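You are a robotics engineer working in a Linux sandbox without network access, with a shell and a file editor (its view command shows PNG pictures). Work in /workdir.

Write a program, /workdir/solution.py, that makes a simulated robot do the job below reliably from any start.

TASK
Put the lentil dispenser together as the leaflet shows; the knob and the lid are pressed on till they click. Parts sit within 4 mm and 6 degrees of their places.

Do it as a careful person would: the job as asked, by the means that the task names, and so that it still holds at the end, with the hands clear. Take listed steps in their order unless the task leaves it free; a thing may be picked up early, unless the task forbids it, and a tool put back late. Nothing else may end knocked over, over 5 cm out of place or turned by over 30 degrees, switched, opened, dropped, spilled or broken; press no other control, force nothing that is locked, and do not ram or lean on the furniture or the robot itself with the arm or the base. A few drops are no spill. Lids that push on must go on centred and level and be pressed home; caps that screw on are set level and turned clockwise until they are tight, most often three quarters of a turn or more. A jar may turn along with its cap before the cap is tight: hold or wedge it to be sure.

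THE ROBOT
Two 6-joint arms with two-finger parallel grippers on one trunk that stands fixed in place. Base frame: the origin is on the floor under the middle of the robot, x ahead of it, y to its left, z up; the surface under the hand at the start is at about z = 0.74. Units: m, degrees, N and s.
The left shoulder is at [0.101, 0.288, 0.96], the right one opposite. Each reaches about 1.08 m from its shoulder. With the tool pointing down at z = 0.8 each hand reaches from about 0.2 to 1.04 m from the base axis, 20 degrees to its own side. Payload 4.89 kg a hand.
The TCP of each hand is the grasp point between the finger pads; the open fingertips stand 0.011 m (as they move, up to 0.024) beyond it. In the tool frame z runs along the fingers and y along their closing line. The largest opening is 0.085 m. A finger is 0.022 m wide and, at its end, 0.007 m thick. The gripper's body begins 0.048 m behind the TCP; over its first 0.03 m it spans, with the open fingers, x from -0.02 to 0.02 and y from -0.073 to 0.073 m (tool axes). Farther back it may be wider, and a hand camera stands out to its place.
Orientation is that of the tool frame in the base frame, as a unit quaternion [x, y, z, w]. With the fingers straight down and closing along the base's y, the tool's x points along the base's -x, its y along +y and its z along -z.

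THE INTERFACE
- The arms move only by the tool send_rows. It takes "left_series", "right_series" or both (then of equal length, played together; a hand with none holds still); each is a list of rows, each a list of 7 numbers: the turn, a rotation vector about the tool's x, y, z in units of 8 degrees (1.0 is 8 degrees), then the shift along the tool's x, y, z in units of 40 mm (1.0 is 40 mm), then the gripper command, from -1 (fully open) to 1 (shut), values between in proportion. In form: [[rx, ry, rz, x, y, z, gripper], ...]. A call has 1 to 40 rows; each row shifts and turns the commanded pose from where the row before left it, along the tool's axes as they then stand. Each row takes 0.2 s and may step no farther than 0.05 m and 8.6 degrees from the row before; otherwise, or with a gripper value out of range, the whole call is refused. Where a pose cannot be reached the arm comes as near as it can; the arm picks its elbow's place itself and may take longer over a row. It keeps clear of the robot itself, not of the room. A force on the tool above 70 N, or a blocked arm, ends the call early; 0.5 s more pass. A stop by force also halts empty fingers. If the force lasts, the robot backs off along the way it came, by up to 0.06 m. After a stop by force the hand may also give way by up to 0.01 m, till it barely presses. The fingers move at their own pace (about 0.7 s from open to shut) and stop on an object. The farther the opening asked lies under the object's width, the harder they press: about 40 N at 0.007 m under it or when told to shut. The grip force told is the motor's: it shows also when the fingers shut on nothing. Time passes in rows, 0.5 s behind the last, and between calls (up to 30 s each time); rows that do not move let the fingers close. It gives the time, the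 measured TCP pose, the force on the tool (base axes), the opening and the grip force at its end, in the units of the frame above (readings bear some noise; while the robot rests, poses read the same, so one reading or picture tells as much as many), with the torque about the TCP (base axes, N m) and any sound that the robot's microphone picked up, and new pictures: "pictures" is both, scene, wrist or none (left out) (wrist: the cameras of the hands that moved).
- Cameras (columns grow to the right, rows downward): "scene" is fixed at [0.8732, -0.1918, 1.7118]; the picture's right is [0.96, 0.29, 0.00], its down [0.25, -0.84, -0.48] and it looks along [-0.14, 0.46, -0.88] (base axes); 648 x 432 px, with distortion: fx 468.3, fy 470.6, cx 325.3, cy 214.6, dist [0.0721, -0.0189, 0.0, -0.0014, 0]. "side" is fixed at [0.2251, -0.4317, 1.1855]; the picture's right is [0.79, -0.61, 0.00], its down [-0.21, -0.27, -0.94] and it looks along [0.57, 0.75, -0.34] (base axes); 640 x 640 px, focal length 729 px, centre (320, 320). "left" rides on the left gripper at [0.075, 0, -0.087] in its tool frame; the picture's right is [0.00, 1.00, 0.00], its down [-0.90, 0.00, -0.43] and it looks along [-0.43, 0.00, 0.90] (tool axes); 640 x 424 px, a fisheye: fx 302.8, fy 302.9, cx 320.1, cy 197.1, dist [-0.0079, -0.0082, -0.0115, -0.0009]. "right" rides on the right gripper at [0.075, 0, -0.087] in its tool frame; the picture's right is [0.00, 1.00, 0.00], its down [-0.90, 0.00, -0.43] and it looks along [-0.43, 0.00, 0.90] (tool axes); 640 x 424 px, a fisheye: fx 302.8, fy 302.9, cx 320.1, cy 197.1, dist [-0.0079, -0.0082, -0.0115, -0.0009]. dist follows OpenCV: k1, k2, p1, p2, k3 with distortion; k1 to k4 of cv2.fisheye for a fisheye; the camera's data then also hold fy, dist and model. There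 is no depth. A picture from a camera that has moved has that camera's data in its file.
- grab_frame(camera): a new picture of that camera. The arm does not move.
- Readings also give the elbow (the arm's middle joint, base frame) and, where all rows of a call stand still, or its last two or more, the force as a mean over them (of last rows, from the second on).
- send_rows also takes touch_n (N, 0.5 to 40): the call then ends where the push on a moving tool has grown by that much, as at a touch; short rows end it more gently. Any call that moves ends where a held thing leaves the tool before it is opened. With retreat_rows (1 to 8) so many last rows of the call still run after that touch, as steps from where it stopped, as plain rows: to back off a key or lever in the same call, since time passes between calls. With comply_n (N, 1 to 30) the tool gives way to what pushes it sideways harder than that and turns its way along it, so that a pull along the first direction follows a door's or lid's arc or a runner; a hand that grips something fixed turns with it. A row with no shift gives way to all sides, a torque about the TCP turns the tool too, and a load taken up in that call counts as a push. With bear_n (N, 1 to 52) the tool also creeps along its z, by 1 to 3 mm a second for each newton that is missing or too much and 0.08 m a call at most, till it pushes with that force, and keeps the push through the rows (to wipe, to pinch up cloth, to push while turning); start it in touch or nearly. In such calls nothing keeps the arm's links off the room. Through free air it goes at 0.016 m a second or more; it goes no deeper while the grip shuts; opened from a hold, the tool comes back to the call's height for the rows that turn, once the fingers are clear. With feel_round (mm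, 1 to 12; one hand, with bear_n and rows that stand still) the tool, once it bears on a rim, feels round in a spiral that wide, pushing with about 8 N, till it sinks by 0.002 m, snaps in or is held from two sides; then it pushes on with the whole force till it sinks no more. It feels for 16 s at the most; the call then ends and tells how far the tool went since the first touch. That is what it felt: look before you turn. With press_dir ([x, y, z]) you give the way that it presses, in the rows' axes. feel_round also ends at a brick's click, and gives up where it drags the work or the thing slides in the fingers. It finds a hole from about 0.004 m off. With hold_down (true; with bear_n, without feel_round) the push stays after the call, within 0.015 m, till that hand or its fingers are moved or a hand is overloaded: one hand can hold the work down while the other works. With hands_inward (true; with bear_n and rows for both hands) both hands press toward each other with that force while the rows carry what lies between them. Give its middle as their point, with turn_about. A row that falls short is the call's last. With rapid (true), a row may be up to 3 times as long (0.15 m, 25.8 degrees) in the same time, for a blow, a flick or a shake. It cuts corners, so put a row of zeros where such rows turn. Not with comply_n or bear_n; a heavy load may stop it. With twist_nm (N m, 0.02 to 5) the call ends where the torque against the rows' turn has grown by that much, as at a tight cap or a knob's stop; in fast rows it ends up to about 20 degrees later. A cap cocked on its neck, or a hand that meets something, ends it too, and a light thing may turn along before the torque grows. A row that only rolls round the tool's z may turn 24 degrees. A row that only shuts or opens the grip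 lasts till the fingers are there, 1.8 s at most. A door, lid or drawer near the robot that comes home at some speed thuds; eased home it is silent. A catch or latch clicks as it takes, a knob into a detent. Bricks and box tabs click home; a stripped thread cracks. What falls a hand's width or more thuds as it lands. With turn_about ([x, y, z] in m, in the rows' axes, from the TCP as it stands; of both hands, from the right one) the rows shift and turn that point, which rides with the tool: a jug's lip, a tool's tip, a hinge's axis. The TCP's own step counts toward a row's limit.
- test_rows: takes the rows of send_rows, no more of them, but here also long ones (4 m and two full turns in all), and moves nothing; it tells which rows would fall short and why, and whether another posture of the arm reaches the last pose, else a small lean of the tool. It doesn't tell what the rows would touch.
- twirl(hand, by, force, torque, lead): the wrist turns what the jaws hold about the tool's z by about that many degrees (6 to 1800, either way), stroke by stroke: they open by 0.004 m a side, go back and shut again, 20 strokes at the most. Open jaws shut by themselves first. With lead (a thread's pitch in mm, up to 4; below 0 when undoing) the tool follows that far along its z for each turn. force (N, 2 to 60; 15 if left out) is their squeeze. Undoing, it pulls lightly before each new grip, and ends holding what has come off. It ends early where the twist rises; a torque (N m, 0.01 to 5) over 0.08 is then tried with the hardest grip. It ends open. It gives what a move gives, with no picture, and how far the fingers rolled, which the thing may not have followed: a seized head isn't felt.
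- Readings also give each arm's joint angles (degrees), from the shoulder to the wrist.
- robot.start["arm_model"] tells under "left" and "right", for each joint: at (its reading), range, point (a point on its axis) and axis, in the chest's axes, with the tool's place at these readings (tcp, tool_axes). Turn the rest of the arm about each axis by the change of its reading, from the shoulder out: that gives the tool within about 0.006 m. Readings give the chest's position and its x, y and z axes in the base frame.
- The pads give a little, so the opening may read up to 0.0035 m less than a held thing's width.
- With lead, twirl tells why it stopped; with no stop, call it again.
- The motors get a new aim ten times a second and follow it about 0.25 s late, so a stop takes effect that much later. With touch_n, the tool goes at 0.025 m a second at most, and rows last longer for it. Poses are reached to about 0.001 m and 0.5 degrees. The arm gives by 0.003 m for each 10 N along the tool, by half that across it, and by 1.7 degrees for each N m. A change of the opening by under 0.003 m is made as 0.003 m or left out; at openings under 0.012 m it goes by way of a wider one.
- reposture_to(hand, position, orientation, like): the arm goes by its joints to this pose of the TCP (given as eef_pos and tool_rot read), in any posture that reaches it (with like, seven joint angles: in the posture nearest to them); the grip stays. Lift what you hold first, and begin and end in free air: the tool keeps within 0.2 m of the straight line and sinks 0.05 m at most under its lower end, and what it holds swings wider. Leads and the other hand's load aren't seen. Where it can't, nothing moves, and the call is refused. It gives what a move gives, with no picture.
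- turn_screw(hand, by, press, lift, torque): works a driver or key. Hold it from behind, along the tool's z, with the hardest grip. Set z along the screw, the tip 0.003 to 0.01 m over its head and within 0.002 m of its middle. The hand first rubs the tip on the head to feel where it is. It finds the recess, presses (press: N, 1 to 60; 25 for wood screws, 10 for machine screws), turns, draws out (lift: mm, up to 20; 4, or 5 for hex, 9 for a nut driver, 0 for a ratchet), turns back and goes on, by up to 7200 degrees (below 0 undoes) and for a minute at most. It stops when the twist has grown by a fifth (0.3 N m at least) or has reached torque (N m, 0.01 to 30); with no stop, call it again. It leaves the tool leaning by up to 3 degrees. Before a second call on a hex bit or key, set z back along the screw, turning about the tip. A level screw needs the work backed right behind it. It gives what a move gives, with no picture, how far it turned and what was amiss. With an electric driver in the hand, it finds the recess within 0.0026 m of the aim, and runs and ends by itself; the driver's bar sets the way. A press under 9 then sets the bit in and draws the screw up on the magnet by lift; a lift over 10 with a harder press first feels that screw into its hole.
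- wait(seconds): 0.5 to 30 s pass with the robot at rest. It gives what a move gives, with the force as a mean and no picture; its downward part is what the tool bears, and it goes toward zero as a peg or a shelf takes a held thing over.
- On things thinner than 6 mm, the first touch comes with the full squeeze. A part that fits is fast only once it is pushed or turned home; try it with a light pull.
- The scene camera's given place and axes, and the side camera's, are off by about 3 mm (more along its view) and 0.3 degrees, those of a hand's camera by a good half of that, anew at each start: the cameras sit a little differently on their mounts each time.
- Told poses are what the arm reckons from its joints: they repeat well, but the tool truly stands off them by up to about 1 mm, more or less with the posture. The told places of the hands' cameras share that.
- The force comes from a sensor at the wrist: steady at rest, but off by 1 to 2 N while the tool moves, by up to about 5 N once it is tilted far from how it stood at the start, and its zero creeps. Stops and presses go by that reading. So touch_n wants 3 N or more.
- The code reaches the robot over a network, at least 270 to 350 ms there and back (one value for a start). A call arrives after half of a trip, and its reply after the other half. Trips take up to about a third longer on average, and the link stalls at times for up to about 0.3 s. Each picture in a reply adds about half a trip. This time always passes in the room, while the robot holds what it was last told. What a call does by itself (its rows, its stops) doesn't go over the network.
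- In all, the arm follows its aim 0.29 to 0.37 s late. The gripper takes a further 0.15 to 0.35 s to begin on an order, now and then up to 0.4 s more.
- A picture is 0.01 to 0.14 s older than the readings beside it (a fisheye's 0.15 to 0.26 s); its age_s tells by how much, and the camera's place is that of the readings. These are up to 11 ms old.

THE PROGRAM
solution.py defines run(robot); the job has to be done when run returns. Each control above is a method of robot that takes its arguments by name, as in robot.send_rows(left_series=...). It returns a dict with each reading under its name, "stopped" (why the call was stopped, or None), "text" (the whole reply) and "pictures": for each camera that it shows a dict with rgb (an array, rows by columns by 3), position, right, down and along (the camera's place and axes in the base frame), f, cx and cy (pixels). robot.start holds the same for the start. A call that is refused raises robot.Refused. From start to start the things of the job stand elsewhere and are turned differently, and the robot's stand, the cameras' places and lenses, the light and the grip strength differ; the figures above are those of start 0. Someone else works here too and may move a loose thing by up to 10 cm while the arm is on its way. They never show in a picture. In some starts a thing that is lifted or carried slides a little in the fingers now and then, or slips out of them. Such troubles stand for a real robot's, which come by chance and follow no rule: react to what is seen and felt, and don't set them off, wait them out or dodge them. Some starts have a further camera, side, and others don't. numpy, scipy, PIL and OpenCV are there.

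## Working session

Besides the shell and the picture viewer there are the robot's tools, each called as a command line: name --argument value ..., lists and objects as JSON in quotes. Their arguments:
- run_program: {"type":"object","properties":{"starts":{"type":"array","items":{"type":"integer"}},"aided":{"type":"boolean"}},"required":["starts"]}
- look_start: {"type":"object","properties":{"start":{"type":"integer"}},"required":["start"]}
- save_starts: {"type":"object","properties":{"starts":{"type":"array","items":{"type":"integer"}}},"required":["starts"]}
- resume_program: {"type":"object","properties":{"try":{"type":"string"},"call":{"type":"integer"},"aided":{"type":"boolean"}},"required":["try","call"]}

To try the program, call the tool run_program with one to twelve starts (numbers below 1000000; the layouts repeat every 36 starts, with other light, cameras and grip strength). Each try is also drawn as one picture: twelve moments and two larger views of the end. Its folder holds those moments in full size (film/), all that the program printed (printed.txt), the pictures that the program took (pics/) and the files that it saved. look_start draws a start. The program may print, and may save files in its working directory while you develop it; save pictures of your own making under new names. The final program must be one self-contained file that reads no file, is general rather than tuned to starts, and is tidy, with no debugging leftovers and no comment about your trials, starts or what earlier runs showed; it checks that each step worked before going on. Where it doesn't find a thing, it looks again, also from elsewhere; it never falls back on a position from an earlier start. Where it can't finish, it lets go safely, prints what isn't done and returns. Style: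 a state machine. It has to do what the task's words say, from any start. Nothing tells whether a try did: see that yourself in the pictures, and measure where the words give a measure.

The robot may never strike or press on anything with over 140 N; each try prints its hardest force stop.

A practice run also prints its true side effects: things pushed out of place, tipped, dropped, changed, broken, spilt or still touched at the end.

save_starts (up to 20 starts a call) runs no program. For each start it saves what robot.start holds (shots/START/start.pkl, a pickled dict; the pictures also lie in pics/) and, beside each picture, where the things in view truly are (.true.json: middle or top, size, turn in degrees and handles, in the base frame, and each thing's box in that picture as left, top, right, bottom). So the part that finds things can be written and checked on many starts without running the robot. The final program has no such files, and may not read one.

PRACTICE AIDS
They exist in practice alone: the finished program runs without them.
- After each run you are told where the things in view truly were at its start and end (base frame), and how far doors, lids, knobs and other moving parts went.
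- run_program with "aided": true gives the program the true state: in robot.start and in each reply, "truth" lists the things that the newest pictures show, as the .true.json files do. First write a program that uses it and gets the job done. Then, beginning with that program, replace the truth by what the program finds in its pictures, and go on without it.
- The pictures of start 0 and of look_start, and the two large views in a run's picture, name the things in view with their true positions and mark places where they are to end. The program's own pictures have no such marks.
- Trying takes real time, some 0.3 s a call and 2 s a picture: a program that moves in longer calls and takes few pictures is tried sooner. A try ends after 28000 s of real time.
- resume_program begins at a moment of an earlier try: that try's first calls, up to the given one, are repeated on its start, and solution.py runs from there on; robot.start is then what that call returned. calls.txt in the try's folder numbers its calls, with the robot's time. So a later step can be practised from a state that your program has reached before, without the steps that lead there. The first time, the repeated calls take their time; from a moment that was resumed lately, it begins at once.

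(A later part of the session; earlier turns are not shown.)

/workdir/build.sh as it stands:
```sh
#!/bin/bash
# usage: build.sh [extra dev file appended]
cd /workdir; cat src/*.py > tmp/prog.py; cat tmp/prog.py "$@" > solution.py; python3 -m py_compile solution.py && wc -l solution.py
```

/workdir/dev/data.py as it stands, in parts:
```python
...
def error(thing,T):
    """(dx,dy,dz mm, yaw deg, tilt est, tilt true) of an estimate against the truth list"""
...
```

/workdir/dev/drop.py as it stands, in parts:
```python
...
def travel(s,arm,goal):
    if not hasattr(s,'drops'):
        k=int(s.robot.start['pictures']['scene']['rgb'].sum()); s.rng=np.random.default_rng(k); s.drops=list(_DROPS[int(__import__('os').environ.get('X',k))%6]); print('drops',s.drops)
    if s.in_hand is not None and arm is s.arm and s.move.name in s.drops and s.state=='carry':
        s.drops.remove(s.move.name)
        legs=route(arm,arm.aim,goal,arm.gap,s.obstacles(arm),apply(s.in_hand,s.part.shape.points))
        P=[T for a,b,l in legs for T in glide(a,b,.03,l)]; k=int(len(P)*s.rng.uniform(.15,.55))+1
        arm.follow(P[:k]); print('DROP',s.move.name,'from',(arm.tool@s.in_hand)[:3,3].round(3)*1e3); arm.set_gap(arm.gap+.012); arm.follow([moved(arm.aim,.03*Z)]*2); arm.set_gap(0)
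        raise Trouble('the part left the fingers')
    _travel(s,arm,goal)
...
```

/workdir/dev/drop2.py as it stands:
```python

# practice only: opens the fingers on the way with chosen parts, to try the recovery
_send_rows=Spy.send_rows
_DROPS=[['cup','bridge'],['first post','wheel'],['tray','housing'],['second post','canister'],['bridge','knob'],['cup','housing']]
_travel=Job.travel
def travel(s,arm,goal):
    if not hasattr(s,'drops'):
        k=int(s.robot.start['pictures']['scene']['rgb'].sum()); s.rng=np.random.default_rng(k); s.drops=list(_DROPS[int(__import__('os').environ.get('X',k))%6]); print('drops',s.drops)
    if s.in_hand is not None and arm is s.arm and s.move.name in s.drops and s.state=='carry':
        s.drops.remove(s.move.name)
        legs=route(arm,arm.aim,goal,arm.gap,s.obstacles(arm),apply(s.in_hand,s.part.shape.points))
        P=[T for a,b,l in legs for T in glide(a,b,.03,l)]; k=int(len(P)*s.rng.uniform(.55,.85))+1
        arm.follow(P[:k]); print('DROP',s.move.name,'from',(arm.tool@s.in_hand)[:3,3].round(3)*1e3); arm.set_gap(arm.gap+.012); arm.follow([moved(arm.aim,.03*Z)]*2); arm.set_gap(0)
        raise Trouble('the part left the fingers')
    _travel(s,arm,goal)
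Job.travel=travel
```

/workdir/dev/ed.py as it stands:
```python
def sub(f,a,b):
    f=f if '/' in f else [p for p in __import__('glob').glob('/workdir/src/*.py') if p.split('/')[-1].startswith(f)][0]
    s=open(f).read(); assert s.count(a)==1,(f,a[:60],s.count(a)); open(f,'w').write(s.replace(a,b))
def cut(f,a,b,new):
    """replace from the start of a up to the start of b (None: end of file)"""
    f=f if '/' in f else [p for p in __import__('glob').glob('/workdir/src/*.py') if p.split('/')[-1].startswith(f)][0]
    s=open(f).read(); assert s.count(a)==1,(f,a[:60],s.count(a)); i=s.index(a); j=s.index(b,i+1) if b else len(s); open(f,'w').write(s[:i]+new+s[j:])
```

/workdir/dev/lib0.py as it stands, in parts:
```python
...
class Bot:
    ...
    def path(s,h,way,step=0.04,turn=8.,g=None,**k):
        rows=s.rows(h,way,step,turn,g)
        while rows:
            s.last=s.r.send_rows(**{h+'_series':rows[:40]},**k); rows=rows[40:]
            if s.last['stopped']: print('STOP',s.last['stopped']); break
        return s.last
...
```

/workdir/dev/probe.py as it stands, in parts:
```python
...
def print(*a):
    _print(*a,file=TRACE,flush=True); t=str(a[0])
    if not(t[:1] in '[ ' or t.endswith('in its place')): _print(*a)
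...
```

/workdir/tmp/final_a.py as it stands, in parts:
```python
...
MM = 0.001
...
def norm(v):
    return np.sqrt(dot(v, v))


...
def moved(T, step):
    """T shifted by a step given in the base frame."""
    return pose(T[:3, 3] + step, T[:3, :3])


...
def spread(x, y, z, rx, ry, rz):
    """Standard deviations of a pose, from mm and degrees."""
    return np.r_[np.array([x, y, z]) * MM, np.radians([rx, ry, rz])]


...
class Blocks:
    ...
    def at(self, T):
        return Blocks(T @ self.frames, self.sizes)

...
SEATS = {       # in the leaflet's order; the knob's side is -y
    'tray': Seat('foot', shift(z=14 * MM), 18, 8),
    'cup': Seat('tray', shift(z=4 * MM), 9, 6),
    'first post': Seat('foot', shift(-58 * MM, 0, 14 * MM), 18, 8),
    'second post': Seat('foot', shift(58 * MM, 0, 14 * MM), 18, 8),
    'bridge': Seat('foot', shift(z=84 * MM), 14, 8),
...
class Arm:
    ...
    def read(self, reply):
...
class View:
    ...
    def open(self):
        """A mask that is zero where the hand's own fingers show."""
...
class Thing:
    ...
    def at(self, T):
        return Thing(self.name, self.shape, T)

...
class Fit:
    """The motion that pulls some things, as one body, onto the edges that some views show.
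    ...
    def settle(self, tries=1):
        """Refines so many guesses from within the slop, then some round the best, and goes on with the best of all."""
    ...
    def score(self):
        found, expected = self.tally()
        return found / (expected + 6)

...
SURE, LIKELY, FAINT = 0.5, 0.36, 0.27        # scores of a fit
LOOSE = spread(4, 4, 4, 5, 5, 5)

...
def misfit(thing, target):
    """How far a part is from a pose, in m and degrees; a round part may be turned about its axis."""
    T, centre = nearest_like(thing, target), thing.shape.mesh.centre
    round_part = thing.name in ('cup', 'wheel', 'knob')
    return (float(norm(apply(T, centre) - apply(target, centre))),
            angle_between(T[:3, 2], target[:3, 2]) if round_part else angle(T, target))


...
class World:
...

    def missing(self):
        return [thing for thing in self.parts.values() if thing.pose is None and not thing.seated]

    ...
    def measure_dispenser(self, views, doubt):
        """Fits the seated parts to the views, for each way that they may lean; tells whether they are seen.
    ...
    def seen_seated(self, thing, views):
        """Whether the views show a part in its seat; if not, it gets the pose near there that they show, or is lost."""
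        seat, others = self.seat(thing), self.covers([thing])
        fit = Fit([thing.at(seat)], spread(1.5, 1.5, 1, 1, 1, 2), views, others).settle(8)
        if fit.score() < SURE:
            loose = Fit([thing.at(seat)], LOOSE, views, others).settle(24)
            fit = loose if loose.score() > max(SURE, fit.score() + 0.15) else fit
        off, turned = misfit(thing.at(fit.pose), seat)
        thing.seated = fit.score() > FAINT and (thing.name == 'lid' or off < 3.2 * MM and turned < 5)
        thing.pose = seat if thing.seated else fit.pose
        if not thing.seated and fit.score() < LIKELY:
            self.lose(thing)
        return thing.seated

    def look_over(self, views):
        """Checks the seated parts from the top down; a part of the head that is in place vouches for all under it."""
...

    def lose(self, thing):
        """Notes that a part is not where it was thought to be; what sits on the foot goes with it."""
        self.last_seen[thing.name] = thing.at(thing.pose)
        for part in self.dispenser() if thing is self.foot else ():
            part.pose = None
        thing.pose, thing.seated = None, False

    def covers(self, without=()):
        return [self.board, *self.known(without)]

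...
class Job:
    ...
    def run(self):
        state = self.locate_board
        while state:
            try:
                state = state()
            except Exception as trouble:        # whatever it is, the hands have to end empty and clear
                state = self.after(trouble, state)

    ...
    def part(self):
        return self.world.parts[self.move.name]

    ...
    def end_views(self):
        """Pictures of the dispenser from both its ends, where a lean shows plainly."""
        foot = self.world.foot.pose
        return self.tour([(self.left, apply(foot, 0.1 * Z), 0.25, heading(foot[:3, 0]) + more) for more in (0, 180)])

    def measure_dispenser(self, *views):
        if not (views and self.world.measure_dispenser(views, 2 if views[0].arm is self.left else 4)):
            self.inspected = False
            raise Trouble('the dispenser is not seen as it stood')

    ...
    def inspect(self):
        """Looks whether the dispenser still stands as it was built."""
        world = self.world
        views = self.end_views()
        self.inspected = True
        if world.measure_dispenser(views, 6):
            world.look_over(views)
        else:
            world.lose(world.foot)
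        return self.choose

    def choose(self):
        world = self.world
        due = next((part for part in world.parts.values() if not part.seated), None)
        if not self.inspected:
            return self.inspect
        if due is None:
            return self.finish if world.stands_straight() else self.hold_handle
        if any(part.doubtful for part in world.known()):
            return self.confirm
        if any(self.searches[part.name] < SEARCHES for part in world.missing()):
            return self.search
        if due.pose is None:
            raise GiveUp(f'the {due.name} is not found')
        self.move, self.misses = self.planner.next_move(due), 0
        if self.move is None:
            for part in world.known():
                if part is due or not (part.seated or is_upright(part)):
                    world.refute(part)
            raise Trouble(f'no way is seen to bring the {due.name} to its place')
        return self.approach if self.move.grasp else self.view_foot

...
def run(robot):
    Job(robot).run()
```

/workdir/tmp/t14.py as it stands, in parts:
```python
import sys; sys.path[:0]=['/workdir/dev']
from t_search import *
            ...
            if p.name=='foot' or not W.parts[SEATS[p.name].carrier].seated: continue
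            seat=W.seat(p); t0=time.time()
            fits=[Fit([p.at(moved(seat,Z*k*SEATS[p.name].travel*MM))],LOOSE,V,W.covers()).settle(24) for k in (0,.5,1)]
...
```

```bash
cd /workdir; cat > tmp/e7.py <<'E'
import sys; sys.path[:0]=['/workdir/dev']
from ed import *
sub('e','''    def lose(self, thing):
''','''    def look_at_seat(self, thing, views):
        """Looks whether a missing part has fallen into its seat, or onto the seat's rim."""
        seat, travel = self.seat(thing), SEATS[thing.name].travel * MM
        snug = Fit([thing.at(seat)], SNUG, views, self.covers()).settle(8)
        starts = (thing.at(moved(seat, Z * share * travel)) for share in (0.3, 0.7, 1))
        raised = max((Fit([start], 1.5 * LOOSE, views, self.covers()).settle(40) for start in starts), key=Fit.score)
        fallen_in = snug.score() > max(0.45, raised.score() - 0.1)
        off, turned = misfit(thing.at(snug.pose), seat)
        if fallen_in and thing.name != 'lid' and off < 3.2 * MM and turned < 5:
            thing.pose, thing.seated = seat, True
        elif fallen_in or raised.score() > 0.6:
            thing.pose, thing.doubtful = (snug if fallen_in else raised).pose, True

    def lose(self, thing):
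''')
sub('e',"LOOSE = spread(4, 4, 4, 5, 5, 5)","SNUG, LOOSE = spread(1.5, 1.5, 1, 1, 1, 2), spread(4, 4, 4, 5, 5, 5)")
sub('e',"fit = Fit([thing.at(seat)], spread(1.5, 1.5, 1, 1, 1, 2), views, others)","fit = Fit([thing.at(seat)], SNUG, views, others)")
sub('e','''    def missing(self):''','''    def due(self):
        """The part whose turn it is."""
        return next((thing for thing in self.parts.values() if not thing.seated), None)

    def missing(self):''')
sub('g','''        due = next((part for part in world.parts.values() if not part.seated), None)
''','''        due = world.due()
''')
sub('g','''        """Looks whether the dispenser still stands as it was built."""
        world = self.world
        views = self.end_views()
        self.inspected = True
        if world.measure_dispenser(views, 6):
            world.look_over(views)
        else:
            world.lose(world.foot)
        return self.choose
''','''        """Looks whether the dispenser still stands as it was built, and whether a lost part has landed on it."""
        world = self.world
        views = self.end_views()
        self.inspected = True
        if not world.measure_dispenser(views, 6):
            world.lose(world.foot)
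            return self.choose
        world.look_over(views)
        due = world.due()
        if due in world.missing() and due.name != 'knob':
            world.look_at_seat(due, views)
        return self.choose
''')
E
python3 tmp/e7.py; ./build.sh >/dev/null; cp tmp/final_a.py solution.py; python3 - <<'E'
s=open('/workdir/tmp/t14.py').read()
i=s.index("            seat=W.seat(p); t0")
s=s[:i]+'''            if p.name=='knob': continue
            seat=W.seat(p); d=min([norm(p.at(seat).centre-t['centre']) for t in T if NAMES.get(t['name'])==p.name.split()[-1]],default=9)
            W.look_at_seat(p,V); print(f.split('/')[3],a['n'],p.name,'true off %.0f'%(d*1e3),p.seated,p.doubtful,p.pose is not None and error(p,T),flush=True)
'''
open('/workdir/tmp/t17.py','w').write(s)
E
(python3 tmp/t17.py 0 > tmp/h0.txt & python3 tmp/t17.py 1 > tmp/h1.txt; wait); cat tmp/h0.txt tmp/h1.txt | sort -k3,4
```

```text
035_start111 197 bridge true off 112 False False False
035_start123 217 bridge true off 139 False False False
035_start59 167 bridge true off 229 False False False
037_start148 209 bridge true off 217 False False False
035_start59 346 canister true off 364 False False False
035_start132 59 cup true off 242 False False False
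037_start139 88 cup true off 169 False False False
037_start143 92 cup true off 1501 False False False
037_start146 92 cup true off 1 False True [-0. -1.  6.  0.  1.  0.]
037_start147 72 cup true off 133 False False False
037_start139 139 first post true off 2 True False [ 1.  0. -1. -2.  0.  0.]
037_start141 121 first post true off 74 False False False
037_start144 134 first post true off 1 True False [ 1. -1.  0.  0.  0.  0.]
037_start145 86 first post true off 2 True False [-2. -1. -1. -0.  0.  0.]
037_start142 241 housing true off 204 False False False
037_start147 197 housing true off 137 False False False
033_start126 338 lid true off 260 False False False
037_start140 152 second post true off 94 False False False
037_start140 41 tray true off 75 False False False
037_start142 69 tray true off 41 False False False
037_start141 263 wheel true off 164 False False False
```

```bash
cd /workdir; sed -i 's/raised.score() - 0.1)/raised.score() - 0.25)/' src/e_world.py; sed -e "s/k=int(len(P)\*s.rng.uniform(.15,.55))+1/k=len(P)-int(s.rng.integers(0,4))/" -e "s/^_DROPS=.*/_DROPS=[['cup','bridge','lid'],['first post','wheel','canister'],['tray','housing','lid'],['second post','canister'],['bridge','wheel'],['tray','housing','canister']]/" -e "s/s.move.name in s.drops and/s.move.name in s.drops and s.move.final and/" dev/drop.py > dev/drop3.py; grep -c "integers(0,4)" dev/drop3.py; ./build.sh dev/probe.py dev/drop3.py
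```

```text
1
2445 solution.py
```

run_program --starts '[149,150,151,152,153,154,155,156]' --aided true

```text
start 149: the program ran to its end; ended at 584 s after 269 calls; force stops 0; side effects: none; picture: runs/038_start149/film.png
truly, at the start (base frame, m): dispenser foot middle [0.705, 0.301, 0.772], turned 97.0 degrees; spill tray middle [0.782, 0.467, 0.762], turned 169.0 degrees; catch cup middle [0.745, 0.67, 0.777], turned -54.0 degrees; post middle [0.699, 0.455, 0.798], turned -90.0 degrees; post middle [0.699, 0.515, 0.798], turned -90.0 degrees; bridge middle [0.9, 0.653, 0.766], turned 72.0 degrees; wheel housing middle [0.882, 0.181, 0.787], turned 105.0 degrees; paddle wheel middle [0.713, 0.185, 0.775], turned -90.0 degrees; canister middle [0.716, 0.111, 0.794], turned -5.0 degrees; turning knob middle [0.837, -0.038, 0.766], turned -78.0 degrees; canister lid middle [0.666, -0.048, 0.769], turned -139.0 degrees; checked napkin middle [0.82, -0.192, 0.761], its own corners [[0.827, -0.146, 0.741], [0.717, -0.17, 0.742], [0.845, -0.199, 0.78], [0.909, -0.246, 0.741]], 27% lying open; dispenser board middle [0.774, 0.32, 0.758], turned -90.0 degrees
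truly, at the end (base frame, m): dispenser foot middle [0.705, 0.301, 0.772], turned 97.0 degrees; spill tray middle [0.706, 0.301, 0.776], turned 97.0 degrees; catch cup middle [0.707, 0.301, 0.795], turned -77.0 degrees; post middle [0.698, 0.359, 0.812], turned -83.0 degrees; post middle [0.713, 0.243, 0.812], turned -83.0 degrees; bridge middle [0.735, 0.306, 0.795], turned -81.0 degrees; wheel housing middle [0.882, 0.181, 0.787], turned 105.0 degrees; paddle wheel middle [0.713, 0.185, 0.775], turned -90.0 degrees; canister middle [0.716, 0.111, 0.794], turned -5.0 degrees; turning knob middle [0.837, -0.038, 0.766], turned -78.0 degrees; canister lid middle [0.666, -0.048, 0.769], turned -139.0 degrees; door lever middle [0.489, 0.972, 1.021], turned to -0.0 degrees (shut 0.0, open 40.0); checked napkin middle [0.82, -0.192, 0.761], its own corners [[0.827, -0.146, 0.741], [0.717, -0.17, 0.742], [0.845, -0.199, 0.78], [0.909, -0.246, 0.741]], 27% lying open
truly, parts that move: door lever turns from 0 (shut) to 40 (open) degrees: -0 at the start, -0 to -0 on the way, -0 at the end
drops ['bridge', 'wheel']
DROP bridge from [709. 307. 870.]
carry: the part left the fingers
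choose: the bridge is not found
Not done: the bridge, the housing, the wheel, the knob, the canister, the lid.
real s 693 rows/pics [466.  81.] cpu 88 setbacks {'bridge': 2}

start 150: the program ran to its end; ended at 645 s after 276 calls; force stops 0; side effects: none; picture: runs/038_start150/film.png
truly, at the start (base frame, m): dispenser foot middle [0.824, 0.32, 0.772], turned -90.0 degrees; spill tray middle [0.816, 0.47, 0.762], turned -103.0 degrees; catch cup middle [0.837, 0.618, 0.777], turned -49.0 degrees; post middle [0.749, 0.455, 0.798], turned -90.0 degrees; post middle [0.749, 0.515, 0.798], turned -90.0 degrees; bridge middle [0.984, 0.624, 0.759], turned -23.0 degrees; wheel housing middle [0.914, 0.189, 0.787], turned 81.0 degrees; paddle wheel middle [0.763, 0.185, 0.775], turned -90.0 degrees; canister middle [0.921, 0.051, 0.794], turned -161.0 degrees; turning knob middle [0.826, 0.103, 0.766], turned 147.0 degrees; canister lid middle [0.802, -0.022, 0.769], turned 149.0 degrees; checked napkin middle [0.87, -0.192, 0.761], its own corners [[0.877, -0.147, 0.741], [0.767, -0.17, 0.742], [0.895, -0.2, 0.78], [0.959, -0.246, 0.741]], 27% lying open; dispenser board middle [0.824, 0.32, 0.758], turned -90.0 degrees
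truly, at the end (base frame, m): dispenser foot middle [0.825, 0.319, 0.772], turned -70.0 degrees; spill tray middle [0.824, 0.32, 0.776], turned 110.0 degrees; catch cup middle [0.824, 0.318, 0.795], turned -74.0 degrees; post middle [0.805, 0.373, 0.812], turned -70.0 degrees; post middle [0.844, 0.264, 0.812], turned -71.0 degrees; bridge middle [0.869, 0.354, 0.784], turned -61.0 degrees; wheel housing middle [0.914, 0.189, 0.787], turned 81.0 degrees; paddle wheel middle [0.763, 0.185, 0.775], turned -90.0 degrees; canister middle [0.921, 0.051, 0.794], turned -161.0 degrees; turning knob middle [0.826, 0.103, 0.766], turned 147.0 degrees; canister lid middle [0.802, -0.022, 0.769], turned 149.0 degrees; door lever middle [0.539, 0.972, 1.021], turned to -0.0 degrees (shut 0.0, open 40.0)
truly, parts that move: door lever turns from 0 (shut) to 40 (open) degrees: -0 at the start, -0 to -0 on the way, -0 at the end; door turns from 0 (shut) to 100 (open) degrees: 0 at the start, 0 to 0 on the way, 0 at the end
drops ['cup', 'bridge', 'lid']
DROP cup from [824. 319. 806.]
carry: the part left the fingers
DROP bridge from [840. 345. 877.]
carry: the part left the fingers
choose: the bridge is not found
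Not done: the bridge, the housing, the wheel, the knob, the canister, the lid.
real s 742 rows/pics [514.  93.] cpu 89 setbacks {'cup': 1, 'bridge': 2}

start 151: the program ran to its end; ended at 1761 s after 730 calls; force stops 0; side effects: none; picture: runs/038_start151/film.png
truly, at the start (base frame, m): dispenser foot middle [0.774, 0.32, 0.772], turned -90.0 degrees; spill tray middle [0.839, 0.48, 0.762], turned -90.0 degrees; catch cup middle [0.732, 0.671, 0.777], turned 68.0 degrees; post middle [0.699, 0.455, 0.798], turned -90.0 degrees; post middle [0.699, 0.515, 0.798], turned -90.0 degrees; bridge middle [0.874, 0.67, 0.759], turned -114.0 degrees; wheel housing middle [0.893, 0.206, 0.787], turned 21.0 degrees; paddle wheel middle [0.713, 0.185, 0.775], turned -90.0 degrees; canister middle [0.841, -0.028, 0.794], turned -161.0 degrees; turning knob middle [0.644, 0.085, 0.766], turned 168.0 degrees; canister lid middle [0.709, -0.025, 0.769], turned -7.0 degrees; door middle [0.2, 0.972, 0.999], turned to 0.0 degrees (shut 0.0, open 100.0); door lever middle [0.489, 0.972, 1.021], turned to -0.0 degrees (shut 0.0, open 40.0); checked napkin middle [0.82, -0.192, 0.761], its own corners [[0.827, -0.147, 0.741], [0.717, -0.17, 0.742], [0.845, -0.2, 0.78], [0.909, -0.246, 0.741]], 27% lying open
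truly, at the end (base frame, m): dispenser foot middle [0.774, 0.319, 0.772], turned -80.0 degrees; spill tray middle [0.774, 0.32, 0.776], turned 100.0 degrees; catch cup middle [0.774, 0.32, 0.795], turned 48.0 degrees; post middle [0.764, 0.376, 0.812], turned -80.0 degrees; post middle [0.784, 0.262, 0.812], turned -80.0 degrees; bridge middle [0.664, 0.327, 0.766], turned 92.0 degrees; wheel housing middle [0.893, 0.206, 0.787], turned 21.0 degrees; paddle wheel middle [0.713, 0.185, 0.775], turned -90.0 degrees; canister middle [0.841, -0.028, 0.794], turned -161.0 degrees; turning knob middle [0.644, 0.085, 0.766], turned 168.0 degrees; canister lid middle [0.709, -0.025, 0.769], turned -7.0 degrees; door lever middle [0.489, 0.972, 1.021], turned to -0.0 degrees (shut 0.0, open 40.0); checked napkin middle [0.82, -0.192, 0.761], its own corners [[0.827, -0.147, 0.741], [0.717, -0.17, 0.742], [0.845, -0.2, 0.78], [0.909, -0.246, 0.741]], 27% lying open
truly, parts that move: door turns from 0 (shut) to 100 (open) degrees: 0 at the start, 0 to 0 on the way, 0 at the end; door lever turns from 0 (shut) to 40 (open) degrees: -0 at the start, -0 to -0 on the way, -0 at the end
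drops ['bridge', 'wheel']
DROP bridge from [775. 327. 870.]
carry: the part left the fingers
choose: no way is seen to bring the first post to its place
choose: no way is seen to bring the first post to its place
choose: no way is seen to bring the first post to its place
grasp: the fingers did not close squarely on the first post
choose: no way is seen to bring the first post to its place
choose: no way is seen to bring the first post to its place
choose: no way is seen to bring the first post to its place
choose: no way is seen to bring the first post to its place
choose: no way is seen to bring the first post to its place
choose: no way is seen to bring the first post to its place
Not done: the first post, the second post, the bridge, the housing, the wheel, the knob, the canister, the lid.
real s 1839 rows/pics [1241.  289.] cpu 256 setbacks {'bridge': 1, 'search': 9, 'first post': 1}

start 152: the program ran to its end; ended at 742 s after 330 calls; force stops 0; side effects: none; picture: runs/038_start152/film.png
truly, at the start (base frame, m): dispenser foot middle [0.874, 0.32, 0.772], turned -90.0 degrees; spill tray middle [0.939, 0.48, 0.762], turned -90.0 degrees; catch cup middle [0.836, 0.669, 0.777], turned 157.0 degrees; post middle [0.799, 0.455, 0.798], turned -90.0 degrees; post middle [0.799, 0.515, 0.798], turned -90.0 degrees; bridge middle [0.976, 0.701, 0.759], turned -90.0 degrees; wheel housing middle [0.75, 0.302, 0.787], turned -92.0 degrees; paddle wheel middle [0.813, 0.185, 0.775], turned -90.0 degrees; canister middle [0.851, 0.088, 0.794], turned -59.0 degrees; turning knob middle [0.893, -0.031, 0.766], turned -77.0 degrees; canister lid middle [0.808, -0.059, 0.769], turned 0.0 degrees; door lever middle [0.589, 0.972, 1.021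], turned to -0.0 degrees (shut 0.0, open 40.0)
truly, at the end (base frame, m): dispenser foot middle [0.814, 0.298, 0.772], turned -80.0 degrees; spill tray middle [0.813, 0.297, 0.776], turned 100.0 degrees; catch cup middle [0.813, 0.296, 0.795], turned 123.0 degrees; post middle [0.804, 0.355, 0.812], turned -80.0 degrees; post middle [0.823, 0.24, 0.812], turned -80.0 degrees; bridge middle [1.051, 0.672, 0.751], turned -80.0 degrees; wheel housing middle [0.782, 0.032, 0.787], turned -90.0 degrees; paddle wheel middle [0.813, 0.184, 0.775], turned -90.0 degrees; canister middle [0.851, 0.087, 0.794], turned -59.0 degrees; turning knob middle [0.893, -0.032, 0.766], turned -77.0 degrees; canister lid middle [0.808, -0.06, 0.769], turned 0.0 degrees; door lever middle [0.589, 0.972, 1.021], turned to -0.0 degrees (shut 0.0, open 40.0); door middle [0.3, 0.972, 0.999], turned to 0.0 degrees (shut 0.0, open 100.0)
truly, parts that move: door lever turns from 0 (shut) to 40 (open) degrees: -0 at the start, -0 to -0 on the way, -0 at the end; door turns from 0 (shut) to 100 (open) degrees: 0 at the start, 0 to 0 on the way, 0 at the end
drops ['first post', 'wheel', 'canister']
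DROP first post from [804. 353. 815.]
carry: the part left the fingers
grasp: the bridge is not between the fingers
choose: no way is seen to bring the bridge to its place
choose: no way is seen to bring the bridge to its place
choose: no way is seen to bring the bridge to its place
choose: no way is seen to bring the bridge to its place
choose: the bridge is not found
Not done: the bridge, the housing, the wheel, the knob, the canister, the lid.
real s 865 rows/pics [605.  99.] cpu 111 setbacks {'first post': 1, 'bridge': 1, 'search': 5}

start 153: the program ran to its end; ended at 8305 s after 4886 calls; force stops 0; side effects: none; picture: runs/038_start153/film.png
truly, at the start (base frame, m): dispenser foot middle [0.774, 0.32, 0.772], turned -90.0 degrees; spill tray middle [0.764, 0.464, 0.762], turned 178.0 degrees; catch cup middle [0.774, 0.7, 0.777], turned 124.0 degrees; post middle [0.699, 0.455, 0.798], turned -90.0 degrees; post middle [0.699, 0.515, 0.798], turned -90.0 degrees; bridge middle [0.918, 0.642, 0.759], turned 138.0 degrees; wheel housing middle [0.849, 0.185, 0.787], turned -90.0 degrees; paddle wheel middle [0.713, 0.185, 0.775], turned -90.0 degrees; canister middle [0.829, 0.051, 0.794], turned 2.0 degrees; turning knob middle [0.675, 0.083, 0.766], turned -84.0 degrees; canister lid middle [0.681, -0.031, 0.769], turned -90.0 degrees; door lever middle [0.489, 0.972, 1.021], turned to -0.0 degrees (shut 0.0, open 40.0); dispenser board middle [0.774, 0.32, 0.758], turned -90.0 degrees; checked napkin middle [0.82, -0.192, 0.761], its own corners [[0.827, -0.147, 0.741], [0.717, -0.17, 0.742], [0.845, -0.2, 0.78], [0.909, -0.246, 0.741]], 27% lying open
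truly, at the end (base frame, m): dispenser foot middle [0.775, 0.319, 0.772], turned -80.0 degrees; spill tray middle [0.774, 0.318, 0.776], turned 100.0 degrees; catch cup middle [0.773, 0.318, 0.795], turned 86.0 degrees; post middle [0.763, 0.376, 0.812], turned -80.0 degrees; post middle [0.784, 0.262, 0.812], turned -80.0 degrees; bridge middle [0.851, 0.316, 0.772], turned -86.0 degrees; wheel housing middle [0.913, 0.329, 0.784], turned -93.0 degrees; paddle wheel middle [0.713, 0.185, 0.775], turned -90.0 degrees; canister middle [0.829, 0.051, 0.794], turned 2.0 degrees; turning knob middle [0.675, 0.083, 0.766], turned -84.0 degrees; canister lid middle [0.681, -0.031, 0.769], turned -90.0 degrees; door lever middle [0.489, 0.972, 1.021], turned to -0.0 degrees (shut 0.0, open 40.0); checked napkin middle [0.82, -0.192, 0.761], its own corners [[0.827, -0.147, 0.741], [0.717, -0.17, 0.742], [0.845, -0.2, 0.78], [0.909, -0.246, 0.741]], 27% lying open
truly, parts that move: door lever turns from 0 (shut) to 40 (open) degrees: -0 at the start, -0 to -0 on the way, -0 at the end
drops ['cup', 'bridge', 'lid']
DROP cup from [777. 319. 816.]
carry: the part left the fingers
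DROP bridge from [800. 375. 866.]
carry: the part left the fingers
grasp: the part left the fingers
grasp: the part left the fingers
choose: the housing is not found
Not done: the housing, the wheel, the knob, the canister, the lid.
real s 9313 rows/pics [7608.  808.] cpu 850 setbacks {'cup': 1, 'bridge': 3, 'housing': 2}

start 154: the program ran to its end; ended at 1632 s after 645 calls; force stops 0; side effects: none; picture: runs/038_start154/film.png
truly, at the start (base frame, m): dispenser foot middle [0.839, 0.331, 0.772], turned 164.0 degrees; spill tray middle [0.828, 0.475, 0.762], turned -100.0 degrees; catch cup middle [0.714, 0.695, 0.777], turned 13.0 degrees; post middle [0.699, 0.455, 0.798], turned -90.0 degrees; post middle [0.699, 0.515, 0.798], turned -90.0 degrees; bridge middle [0.823, 0.648, 0.766], turned -63.0 degrees; wheel housing middle [0.821, 0.211, 0.787], turned -99.0 degrees; paddle wheel middle [0.713, 0.185, 0.775], turned -90.0 degrees; canister middle [0.877, -0.017, 0.794], turned 124.0 degrees; turning knob middle [0.756, 0.093, 0.766], turned -120.0 degrees; canister lid middle [0.758, -0.027, 0.769], turned 28.0 degrees; checked napkin middle [0.82, -0.192, 0.761], its own corners [[0.827, -0.147, 0.741], [0.717, -0.17, 0.742], [0.845, -0.2, 0.78], [0.909, -0.246, 0.741]], 27% lying open
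truly, at the end (base frame, m): dispenser foot middle [0.817, 0.33, 0.772], turned 154.0 degrees; spill tray middle [0.817, 0.329, 0.776], turned 154.0 degrees; catch cup middle [0.817, 0.329, 0.795], turned -9.0 degrees; post middle [0.764, 0.354, 0.812], turned -116.0 degrees; post middle [0.868, 0.303, 0.812], turned -116.0 degrees; bridge middle [0.815, 0.326, 0.85], turned -26.0 degrees; wheel housing middle [0.751, 0.213, 0.784], turned -36.0 degrees; paddle wheel middle [0.707, 0.178, 0.775], turned -90.0 degrees; canister middle [0.877, -0.017, 0.794], turned 124.0 degrees; turning knob middle [0.756, 0.093, 0.766], turned -120.0 degrees; canister lid middle [0.758, -0.027, 0.769], turned 28.0 degrees; door lever middle [0.489, 0.972, 1.021], turned to -0.0 degrees (shut 0.0, open 40.0); checked napkin middle [0.82, -0.192, 0.761], its own corners [[0.827, -0.147, 0.741], [0.717, -0.17, 0.742], [0.845, -0.2, 0.78], [0.909, -0.246, 0.741]], 27% lying open
truly, parts that move: door lever turns from 0 (shut) to 40 (open) degrees: -0 at the start, -0 to -0 on the way, -0 at the end
drops ['tray', 'housing', 'canister']
grasp: the part left the fingers
carry: the part left the fingers
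DROP housing from [819. 305. 878.]
carry: the part left the fingers
choose: no way is seen to bring the first post to its place
choose: no way is seen to bring the first post to its place
choose: no way is seen to bring the first post to its place
choose: no way is seen to bring the first post to its place
choose: the first post is not found
Not done: the first post, the second post, the bridge, the housing, the wheel, the knob, the canister, the lid.
real s 1778 rows/pics [1190.  242.] cpu 282 setbacks {'foot': 1, 'tray': 1, 'housing': 1, 'search': 5}

start 155: the program ran to its end; ended at 2093 s after 808 calls; force stops 0; side effects: none; picture: runs/038_start155/film.png
truly, at the start (base frame, m): dispenser foot middle [0.844, 0.348, 0.772], turned 174.0 degrees; spill tray middle [0.78, 0.478, 0.762], turned 6.0 degrees; catch cup middle [0.75, 0.575, 0.777], turned -75.0 degrees; post middle [0.699, 0.455, 0.798], turned -90.0 degrees; post middle [0.699, 0.515, 0.798], turned -90.0 degrees; bridge middle [0.861, 0.702, 0.759], turned 36.0 degrees; wheel housing middle [0.849, 0.185, 0.787], turned -90.0 degrees; paddle wheel middle [0.713, 0.185, 0.775], turned -90.0 degrees; canister middle [0.828, -0.005, 0.794], turned -134.0 degrees; turning knob middle [0.777, 0.087, 0.766], turned -116.0 degrees; canister lid middle [0.682, 0.09, 0.769], turned 41.0 degrees; checked napkin middle [0.82, -0.192, 0.761], its own corners [[0.827, -0.147, 0.741], [0.717, -0.17, 0.742], [0.845, -0.2, 0.78], [0.909, -0.246, 0.741]], 27% lying open; door lever middle [0.489, 0.972, 1.021], turned to -0.0 degrees (shut 0.0, open 40.0)
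truly, at the end (base frame, m): dispenser foot middle [0.804, 0.308, 0.772], turned 175.0 degrees; spill tray middle [0.805, 0.308, 0.776], turned -5.0 degrees; catch cup middle [0.805, 0.309, 0.795], turned -117.0 degrees; post middle [0.746, 0.313, 0.812], turned -96.0 degrees; post middle [0.862, 0.302, 0.812], turned -96.0 degrees; bridge middle [0.804, 0.308, 0.85], turned -5.0 degrees; wheel housing middle [0.805, 0.206, 0.784], turned -13.0 degrees; paddle wheel middle [0.817, 0.212, 0.784], turned -174.0 degrees; canister middle [0.779, 0.504, 0.794], turned -73.0 degrees; turning knob middle [0.813, 0.248, 0.784], turned 6.0 degrees; canister lid middle [0.682, 0.09, 0.769], turned 41.0 degrees; door lever middle [0.489, 0.972, 1.021], turned to -0.0 degrees (shut 0.0, open 40.0); checked napkin middle [0.82, -0.192, 0.761], its own corners [[0.827, -0.147, 0.741], [0.717, -0.17, 0.742], [0.845, -0.2, 0.78], [0.909, -0.246, 0.741]], 27% lying open
truly, parts that move: door lever turns from 0 (shut) to 40 (open) degrees: -0 at the start, -0 to 11.6 on the way, -0 at the end; door turns from 0 (shut) to 100 (open) degrees: 0 at the start, 0 to 0 on the way, 0 at the end
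drops ['first post', 'wheel', 'canister']
DROP first post from [746. 313. 804.]
carry: the part left the fingers
DROP wheel from [804. 301. 948.]
carry: the part left the fingers
DROP canister from [805. 292. 926.]
carry: the part left the fingers
choose: the cup is not found
Not done: the cup, the first post, the second post, the bridge, the housing, the wheel, the knob, the canister, the lid.
real s 2415 rows/pics [1637.  274.] cpu 449 setbacks {'first post': 1, 'wheel': 1, 'canister': 2}

start 156: the program ran to its end; ended at 655 s after 317 calls; force stops 0; side effects: none; picture: runs/038_start156/film.png
truly, at the start (base frame, m): dispenser foot middle [0.843, 0.361, 0.772], turned 0.0 degrees; spill tray middle [0.835, 0.479, 0.762], turned -90.0 degrees; catch cup middle [0.73, 0.634, 0.777], turned 148.0 degrees; post middle [0.695, 0.454, 0.798], turned -90.0 degrees; post middle [0.695, 0.514, 0.798], turned -90.0 degrees; bridge middle [0.893, 0.659, 0.759], turned 34.0 degrees; wheel housing middle [0.638, 0.267, 0.787], turned -71.0 degrees; paddle wheel middle [0.709, 0.184, 0.775], turned -90.0 degrees; canister middle [0.836, -0.021, 0.794], turned -53.0 degrees; turning knob middle [0.826, 0.07, 0.766], turned 147.0 degrees; canister lid middle [0.708, -0.027, 0.769], turned -89.0 degrees
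truly, at the end (base frame, m): dispenser foot middle [0.805, 0.321, 0.772], turned -10.0 degrees; spill tray middle [0.804, 0.321, 0.776], turned 170.0 degrees; catch cup middle [0.805, 0.321, 0.795], turned 121.0 degrees; post middle [0.748, 0.331, 0.812], turned -100.0 degrees; post middle [0.862, 0.311, 0.812], turned -99.0 degrees; bridge middle [0.893, 0.659, 0.759], turned 34.0 degrees; wheel housing middle [0.638, 0.267, 0.787], turned -71.0 degrees; paddle wheel middle [0.709, 0.184, 0.775], turned -90.0 degrees; canister middle [0.836, -0.021, 0.794], turned -53.0 degrees; turning knob middle [0.826, 0.07, 0.766], turned 147.0 degrees; canister lid middle [0.708, -0.027, 0.769], turned -89.0 degrees; door lever middle [0.489, 0.972, 1.021], turned to -0.0 degrees (shut 0.0, open 40.0); checked napkin middle [0.82, -0.192, 0.761], its own corners [[0.827, -0.147, 0.741], [0.717, -0.17, 0.742], [0.845, -0.2, 0.78], [0.909, -0.246, 0.741]], 27% lying open
truly, parts that move: door lever turns from 0 (shut) to 40 (open) degrees: -0 at the start, -0 to 6.5 on the way, -0 at the end
drops ['second post', 'canister']
DROP second post from [863. 312. 817.]
carry: the part left the fingers
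choose: no way is seen to bring the second post to its place
confirm: the arm was stopped: stopped in row 4 (left hand): the arm was blocked (forearm on something outside); the commanded pose is now the measured one
confirm: the arm was stopped: stopped in row 4 (left hand): the arm was blocked (forearm on something outside); the commanded pose is now the measured one
confirm: the arm was stopped: stopped in row 5 (left hand): the arm was blocked (forearm on something outside); the commanded pose is now the measured one
confirm: the arm was stopped: stopped in row 4 (left hand): the arm was blocked (forearm on something outside); the commanded pose is now the measured one
confirm: the arm was stopped: stopped in row 5 (left hand): the arm was blocked (forearm on something outside); the commanded pose is now the measured one
confirm: the arm was stopped: stopped in row 5 (left hand): the arm was blocked (forearm on something outside); the commanded pose is now the measured one
confirm: the arm was stopped: stopped in row 4 (left hand): the arm was blocked (forearm on something outside); the commanded pose is now the measured one
confirm: the arm was stopped: stopped in row 5 (left hand): the arm was blocked (forearm on something outside); the commanded pose is now the measured one
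Not done: the second post, the bridge, the housing, the wheel, the knob, the canister, the lid.
real s 751 rows/pics [526. 100.] cpu 70 setbacks {'second post': 1, 'search': 9}
```

```bash
cd /workdir; cp tmp/final_a.py solution.py
grep -A40 "DROP bridge" runs/038_start153/trace.txt | cut -c1-150 | head -70; awk '{print $3}' runs/038_start153/trace.txt | sort | uniq -c | sort -rn | head
```

```text
DROP bridge from [800. 375. 866.]
carry: the part left the fingers
[157 t324] inspect 52 49 57 66 58 21 26 24 25 
[163 t342] search missing [] doubt ['bridge'] 0.44 cpu5
[168 t359] confirm missing ['bridge'] doubt [] 0.10
[187 t399] search missing [] doubt ['bridge'] 0.39 cpu8
[191 t415] confirm missing [] doubt [] 0.40
[191 t415] choose bridge left final=False lean 12/0 open 85 c2.6
[193 t419] approach 60 brid[1.1 0.1 1.8] y132 t169
   call 201 [] stopped in row 2 (left hand): the held thing left the tool; the commanded pose is now the measured one
grasp: the part left the fingers
[201 t433] grasp 71 brid[0.7 0.  1.3] y132 t169 gap0.0 w1.2
[205 t440] choose bridge left final=False lean 11/0 open 85 c2.5
[207 t442] approach 55 brid[2.  0.6 1.2] y131 t169
[217 t460] grasp 62 brid[1.3 0.5 1.3] y131 t169 gap63.2 w1.9
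[219 t463] aim 69 69 70 28 22 59 39 30 71 70 brid[1.2 0.6 1.5] y94 t179 foot[1.1 0.3 0.9] y-80 t0 slip[-0.  -0.1  0.3 -0.2  0.3 -0.1]
     press 1.4:2/0 1.4:5/1 1.4:9/1 1.7:2/1 lat [-0.2 -0.4  1.7]
[229 t480] check 60 brid[1.3 0.8 0.4] y93 t180
[229 t480] choose bridge left final=False lean 0/0 open 85 c2.1
[231 t483] approach 64 brid[1.4 0.8 0.6] y93 t180
[241 t500] grasp 73 brid[1.4 0.9 1.1] y93 t180 gap63.2 w1.4
[243 t501] aim 73 73 71 29 22 70 38 28 73 71 brid[1.  0.1 0.7] y94 t180 foot[1.1 0.3 0.9] y-80 t0 slip[ 1.1 -0.1  0.1 -0.2  0.4 -0.1]
     press 0.9:2/0 0.9:6/2 0.8:3/1 lat [ 0.3 -0.1  0.8]
[252 t517] check 61 brid[1.1 0.1 0.3] y94 t180
[252 t517] choose bridge left final=False lean 0/0 open 85 c2.1
[254 t520] approach 65 brid[ 1.1 -0.   0.7] y94 t180
[261 t534] grasp 72 brid[1.2 0.1 1. ] y94 t180 gap63.2 w1.2
[263 t535] aim 74 74 73 28 21 73 36 30 73 73 brid[1.  0.3 0.9] y94 t180 foot[1.1 0.3 0.9] y-80 t0 slip[ 0.7 -0.1 -0.  -0.2  0.4  0.3]
     press 0.7:1/0 0.7:4/1 0.6:7/2 0.5:1/1 lat [ 0.1 -0.3  0.5]
[275 t555] check 62 brid[1.8 0.5 0.4] y94 t180
[275 t555] choose bridge left final=False lean 0/0 open 85 c2.1
[277 t557] approach 67 brid[1.9 0.6 0.9] y94 t180
[286 t574] grasp 70 brid[1.6 0.7 1.2] y94 t180 gap63.2 w1.0
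[288 t575] aim 73 73 71 29 21 70 38 30 73 73 brid[1.1 0.1 0.7] y93 t180 foot[1.1 0.3 0.9] y-80 t0 slip[ 1.  -0.1  0.3 -0.1  0.2  0.2]
     press 1.0:2/0 0.9:5/1 1.0:2/1 lat [-0.   0.2  1. ]
[296 t590] check 59 brid[1.6 0.3 0.4] y94 t180
[296 t590] choose bridge left final=False lean 0/0 open 85 c2.1
[298 t592] approach 70 brid[1.8 0.3 1.1] y94 t180
[308 t610] grasp 72 brid[2.  0.4 1.2] y94 t180 gap63.2 w1.1
[310 t611] aim 74 74 72 28 21 72 36 35 74 72 brid[1.5 0.5 1.3] y93 t180 foot[1.1 0.3 0.9] y-80 t0 slip[ 0.9 -0.1  0.4 -0.3  0.5  0.2]
     press 0.6:2/0 0.6:5/0 0.6:0/1 lat [-0.   0.4  0.6]
    210 grasp
    210 choose
    210 approach
    206 aim
    201 check
     20 0.9:4/1
     17 1.0:4/1
     14 0.8:5/1
     12 0.9:5/1
     10 1.0:5/1
```

```bash
cd /workdir; grep -A16 "DROP second" runs/038_start156/trace.txt | cut -c1-520; cat src/c_arm.py
```

```text
DROP second post from [863. 312. 817.]
carry: the part left the fingers
[146 t284] inspect 59 53 71 64 37 40 41 42 
[152 t303] search missing [] doubt ['second post'] 0.22
[156 t314] confirm missing ['second post'] doubt [] 0.06
[176 t356] search missing [] doubt ['second post'] 0.01
   call 177 the left forearm leant on something, up to 26 N
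   call 178 the left forearm leant on something, up to 26 N
   call 179 the left forearm leant on something, up to 47 N / hardest press of base, trunk or arm so far: 47 N
   call 180 the left forearm leant on something, up to 32 N / hardest press of base, trunk or arm so far: 47 N
   call 181 the left forearm leant on something, up to 35 N / hardest press of base, trunk or arm so far: 47 N
   call 183 the left forearm leant on something, up to 68 N / hardest press of base, trunk or arm so far: 67 N
   call 183 ['heard: thud'] None
   call 184 hardest press of base, trunk or arm so far: 67 N
   call 185 hardest press of base, trunk or arm so far: 67 N
   call 186 hardest press of base, trunk or arm so far: 67 N
   call 187 hardest press of base, trunk or arm so far: 67 N


# -------------------------------------------------------------------- arms

DOWN = pose(rotation=np.diag([-1.0, 1.0, -1.0]))
UPPER_ARM, FOREARM = 0.425, 0.392


class Trouble(Exception):
    """A step did not come off; the text says what was seen or felt."""


class Blocked(Trouble):
    """A hand could not get to where it was to go."""


def tool_pose(position, yaw, lean=0.0):
    """The tool pointing down, its camera looking toward the heading yaw, its tip leaning on that way."""
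    return pose(position) @ turn(Z, yaw) @ turn(Y, -lean) @ DOWN


def between(A, B, shares, laps=0):
    """Tool poses on the straight way from A to B, with lean and yaw changing evenly."""
    leans, yaws = [], []
    for T in (A, B):
        lean = align(-Z, T[:3, 2])
        leans.append(Rotation.from_matrix(lean[:3, :3]).as_rotvec())
        yaws.append(heading((lean.T @ T @ DOWN)[:3, 0]))
    s = np.asarray(shares)[:, None]
    yaw = yaws[0] + s * (wrapped(yaws[1] - yaws[0]) + 360 * laps)
    rotations = Rotation.from_rotvec((1 - s) * leans[0] + s * leans[1]) * Rotation.from_rotvec(np.radians(yaw) * Z)
    poses = np.tile(np.eye(4), (len(s), 1, 1))
    poses[:, :3, :3] = rotations.as_matrix() @ DOWN[:3, :3]
    poses[:, :3, 3] = (1 - s) * A[:3, 3] + s * B[:3, 3]
    return poses


def strides(A, B, step, degrees, laps=0):
    """How many strides of at most this length and turn the way from A to B takes."""
    way = between(A, B, np.linspace(0, 1, 9), laps)
    turned = 8 * max(angle(a, b) for a, b in zip(way, way[1:]))
    return max(distance(A, B) / step, turned / degrees)


def line(A, B, step, degrees=5.0, laps=0):
    count = max(1, int(np.ceil(strides(A, B, step, degrees, laps))))
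    return between(A, B, np.arange(1, count + 1) / count, laps)


def glide(A, B, step=0.04, laps=0):
    """Poses for the rows from A to B, starting and ending gently so that corners are not cut."""
    needed = strides(A, B, step, 8.0, laps)
    for count in range(1, 200):
        paces = np.minimum(1, 0.35 * np.minimum(np.arange(count) + 1, count - np.arange(count)))
        if paces.sum() >= needed:
            return between(A, B, np.cumsum(paces) / paces.sum(), laps)


@dataclass
class Posture:
    """What an arm needs for a batch of tool poses."""
    slack: np.ndarray           # reach to spare in m, below zero out of reach or beyond a joint's range
    roll: np.ndarray            # the last joint's angle
    knuckles: np.ndarray        # the middles of the wrist joints and of the forearm


class Arm:
    def __init__(self, robot, side):
        self.robot, self.side = robot, side
        self.sign = 1 if side == 'left' else -1
        self.base = np.array([0.06, 0.42 * self.sign, 0.96])
        self.rest = tool_pose((0.5, 0.6 if side == 'left' else -0.3, 1.05), 0)
        self.mount = np.zeros(3)        # how the camera sits off its told place
        self.clicked = False
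        self.mishaps = []               # tool poses on the way to which something went wrong
        self.read(robot.start)
        self.aim, self.opening = self.tool, OPEN

    def read(self, reply):
        def reading(name):
            return reply.get(f'{self.side}_{name}')

        self.tool = pose(reading('eef_pos'), Rotation.from_quat(reading('tool_rot')).as_matrix())
        self.gap = reading('finger_gap')
        mean = reading('mean force')
        self.force = np.array(reading('contact_force') if mean is None else mean, float)

    def posture(self, tools):
        """Inverse kinematics with the elbow up."""
        tools = np.reshape(tools, (-1, 4, 4))
        x, z = tools[:, :3, 0], tools[:, :3, 2]
        wrist = tools[:, :3, 3] - 0.242 * z
        reach = wrist - self.base
        pan = np.arctan2(reach[:, 1], reach[:, 0]) + self.sign * np.arcsin(0.134 / np.maximum(norm(reach[:, :2]), 0.2))
        ahead = np.c_[np.cos(pan), np.sin(pan), np.zeros_like(pan)]
        across = np.cross(Z, ahead)
        link = unit(np.cross(z, across))
        inner = wrist - 0.1 * link
        span = np.hypot(dot(inner - self.base, ahead), inner[:, 2] - self.base[2])
        roll = np.degrees(np.arctan2(dot(np.cross(-link, x), z), dot(-link, x)))
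        fine = (np.abs(roll) < 170) & (np.abs(dot(z, across)) < 0.85) & (z[:, 2] < 0.05) & (span > 0.25)
        slack = np.where(fine, UPPER_ARM + FOREARM - 0.008 - span, -1.0)
        forearm = inner + self.sign * 0.134 * across
        return Posture(slack, roll, np.stack([wrist, inner, forearm], axis=1))

    def rows(self, poses):
        rows, last = [], self.aim
        for T in poses:
            twist = twist_between(last, T)
            rows.append([*(np.degrees(twist[3:]) / 8), *(twist[:3] / 0.04), 1 - 2 * self.opening / OPEN])
            last = T
        return np.clip(rows, -4, 4).tolist()

    def note(self, reply, poses, free):
        """Takes in a reply and keeps the commanded pose in step with the robot's."""
        self.read(reply)
        self.aim = poses[-1]
        if reply['stopped'] or free and (distance(self.aim, self.tool) > 3 * MM or angle(self.aim, self.tool) > 1.5):
            self.aim = self.tool
        elif free:
            self.aim = twisted(self.aim, 0.4 * twist_between(self.aim, self.tool))

    def follow(self, poses, free=True, **options):
        """Goes through the poses, a row each; tells whether a touch ended the way."""
        for first in range(0, len(poses), 40):
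            last = first + 40 >= len(poses)
            reply = send({self: poses[first:first + 40]}, free and last, **options)
            if reply['stopped']:
                return True
        return False

    def reach(self, goal):
        """Goes straight to a pose, and makes up for what the joints fall short of it."""
        self.follow([*glide(self.aim, goal, 0.02), goal])
        for _ in range(3):
            if distance(self.tool, goal) > 0.5 * MM or angle(self.tool, goal) > 0.4:
                self.follow([goal @ inverse(self.tool) @ self.aim] * 2, free=False)
        if distance(self.tool, goal) > 3 * MM:
            raise Blocked(f'the {self.side} hand fell short of its aim')

    def feel(self, step, touch_n):
        """Goes by this step unless it meets something first; tells whether it did."""
        return self.follow(line(self.aim, moved(self.aim, step), 5 * MM), free=False, touch_n=touch_n)

    def steady_force(self):
        self.follow([self.aim] * 3, free=False)
        return self.force

    def set_gap(self, opening):
        self.opening = float(np.clip(opening, 0, OPEN))
        self.follow([self.aim] * 2, free=False)

    def look(self):
        return View(self.robot.grab_frame(camera=self.side)['pictures'][self.side], self)


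def send(ways, free, **options):
    """One call of send_rows for the given arms' poses; raises where it ends other than by a sought touch."""
    robot = next(iter(ways)).robot
    reply = robot.send_rows(**{f'{arm.side}_series': arm.rows(poses) for arm, poses in ways.items()}, **options)
    for arm, poses in ways.items():
        arm.note(reply, poses, free)
        arm.clicked |= bool(re.search('heard:.*(snap|click)', reply['text']))
    why = reply['stopped']
    if why and 'left the tool' in why:
        raise Trouble('the part left the fingers')
    if why and 'as was asked' not in why:
        raise Blocked(f'the arm was stopped: {why}')
    return reply
```

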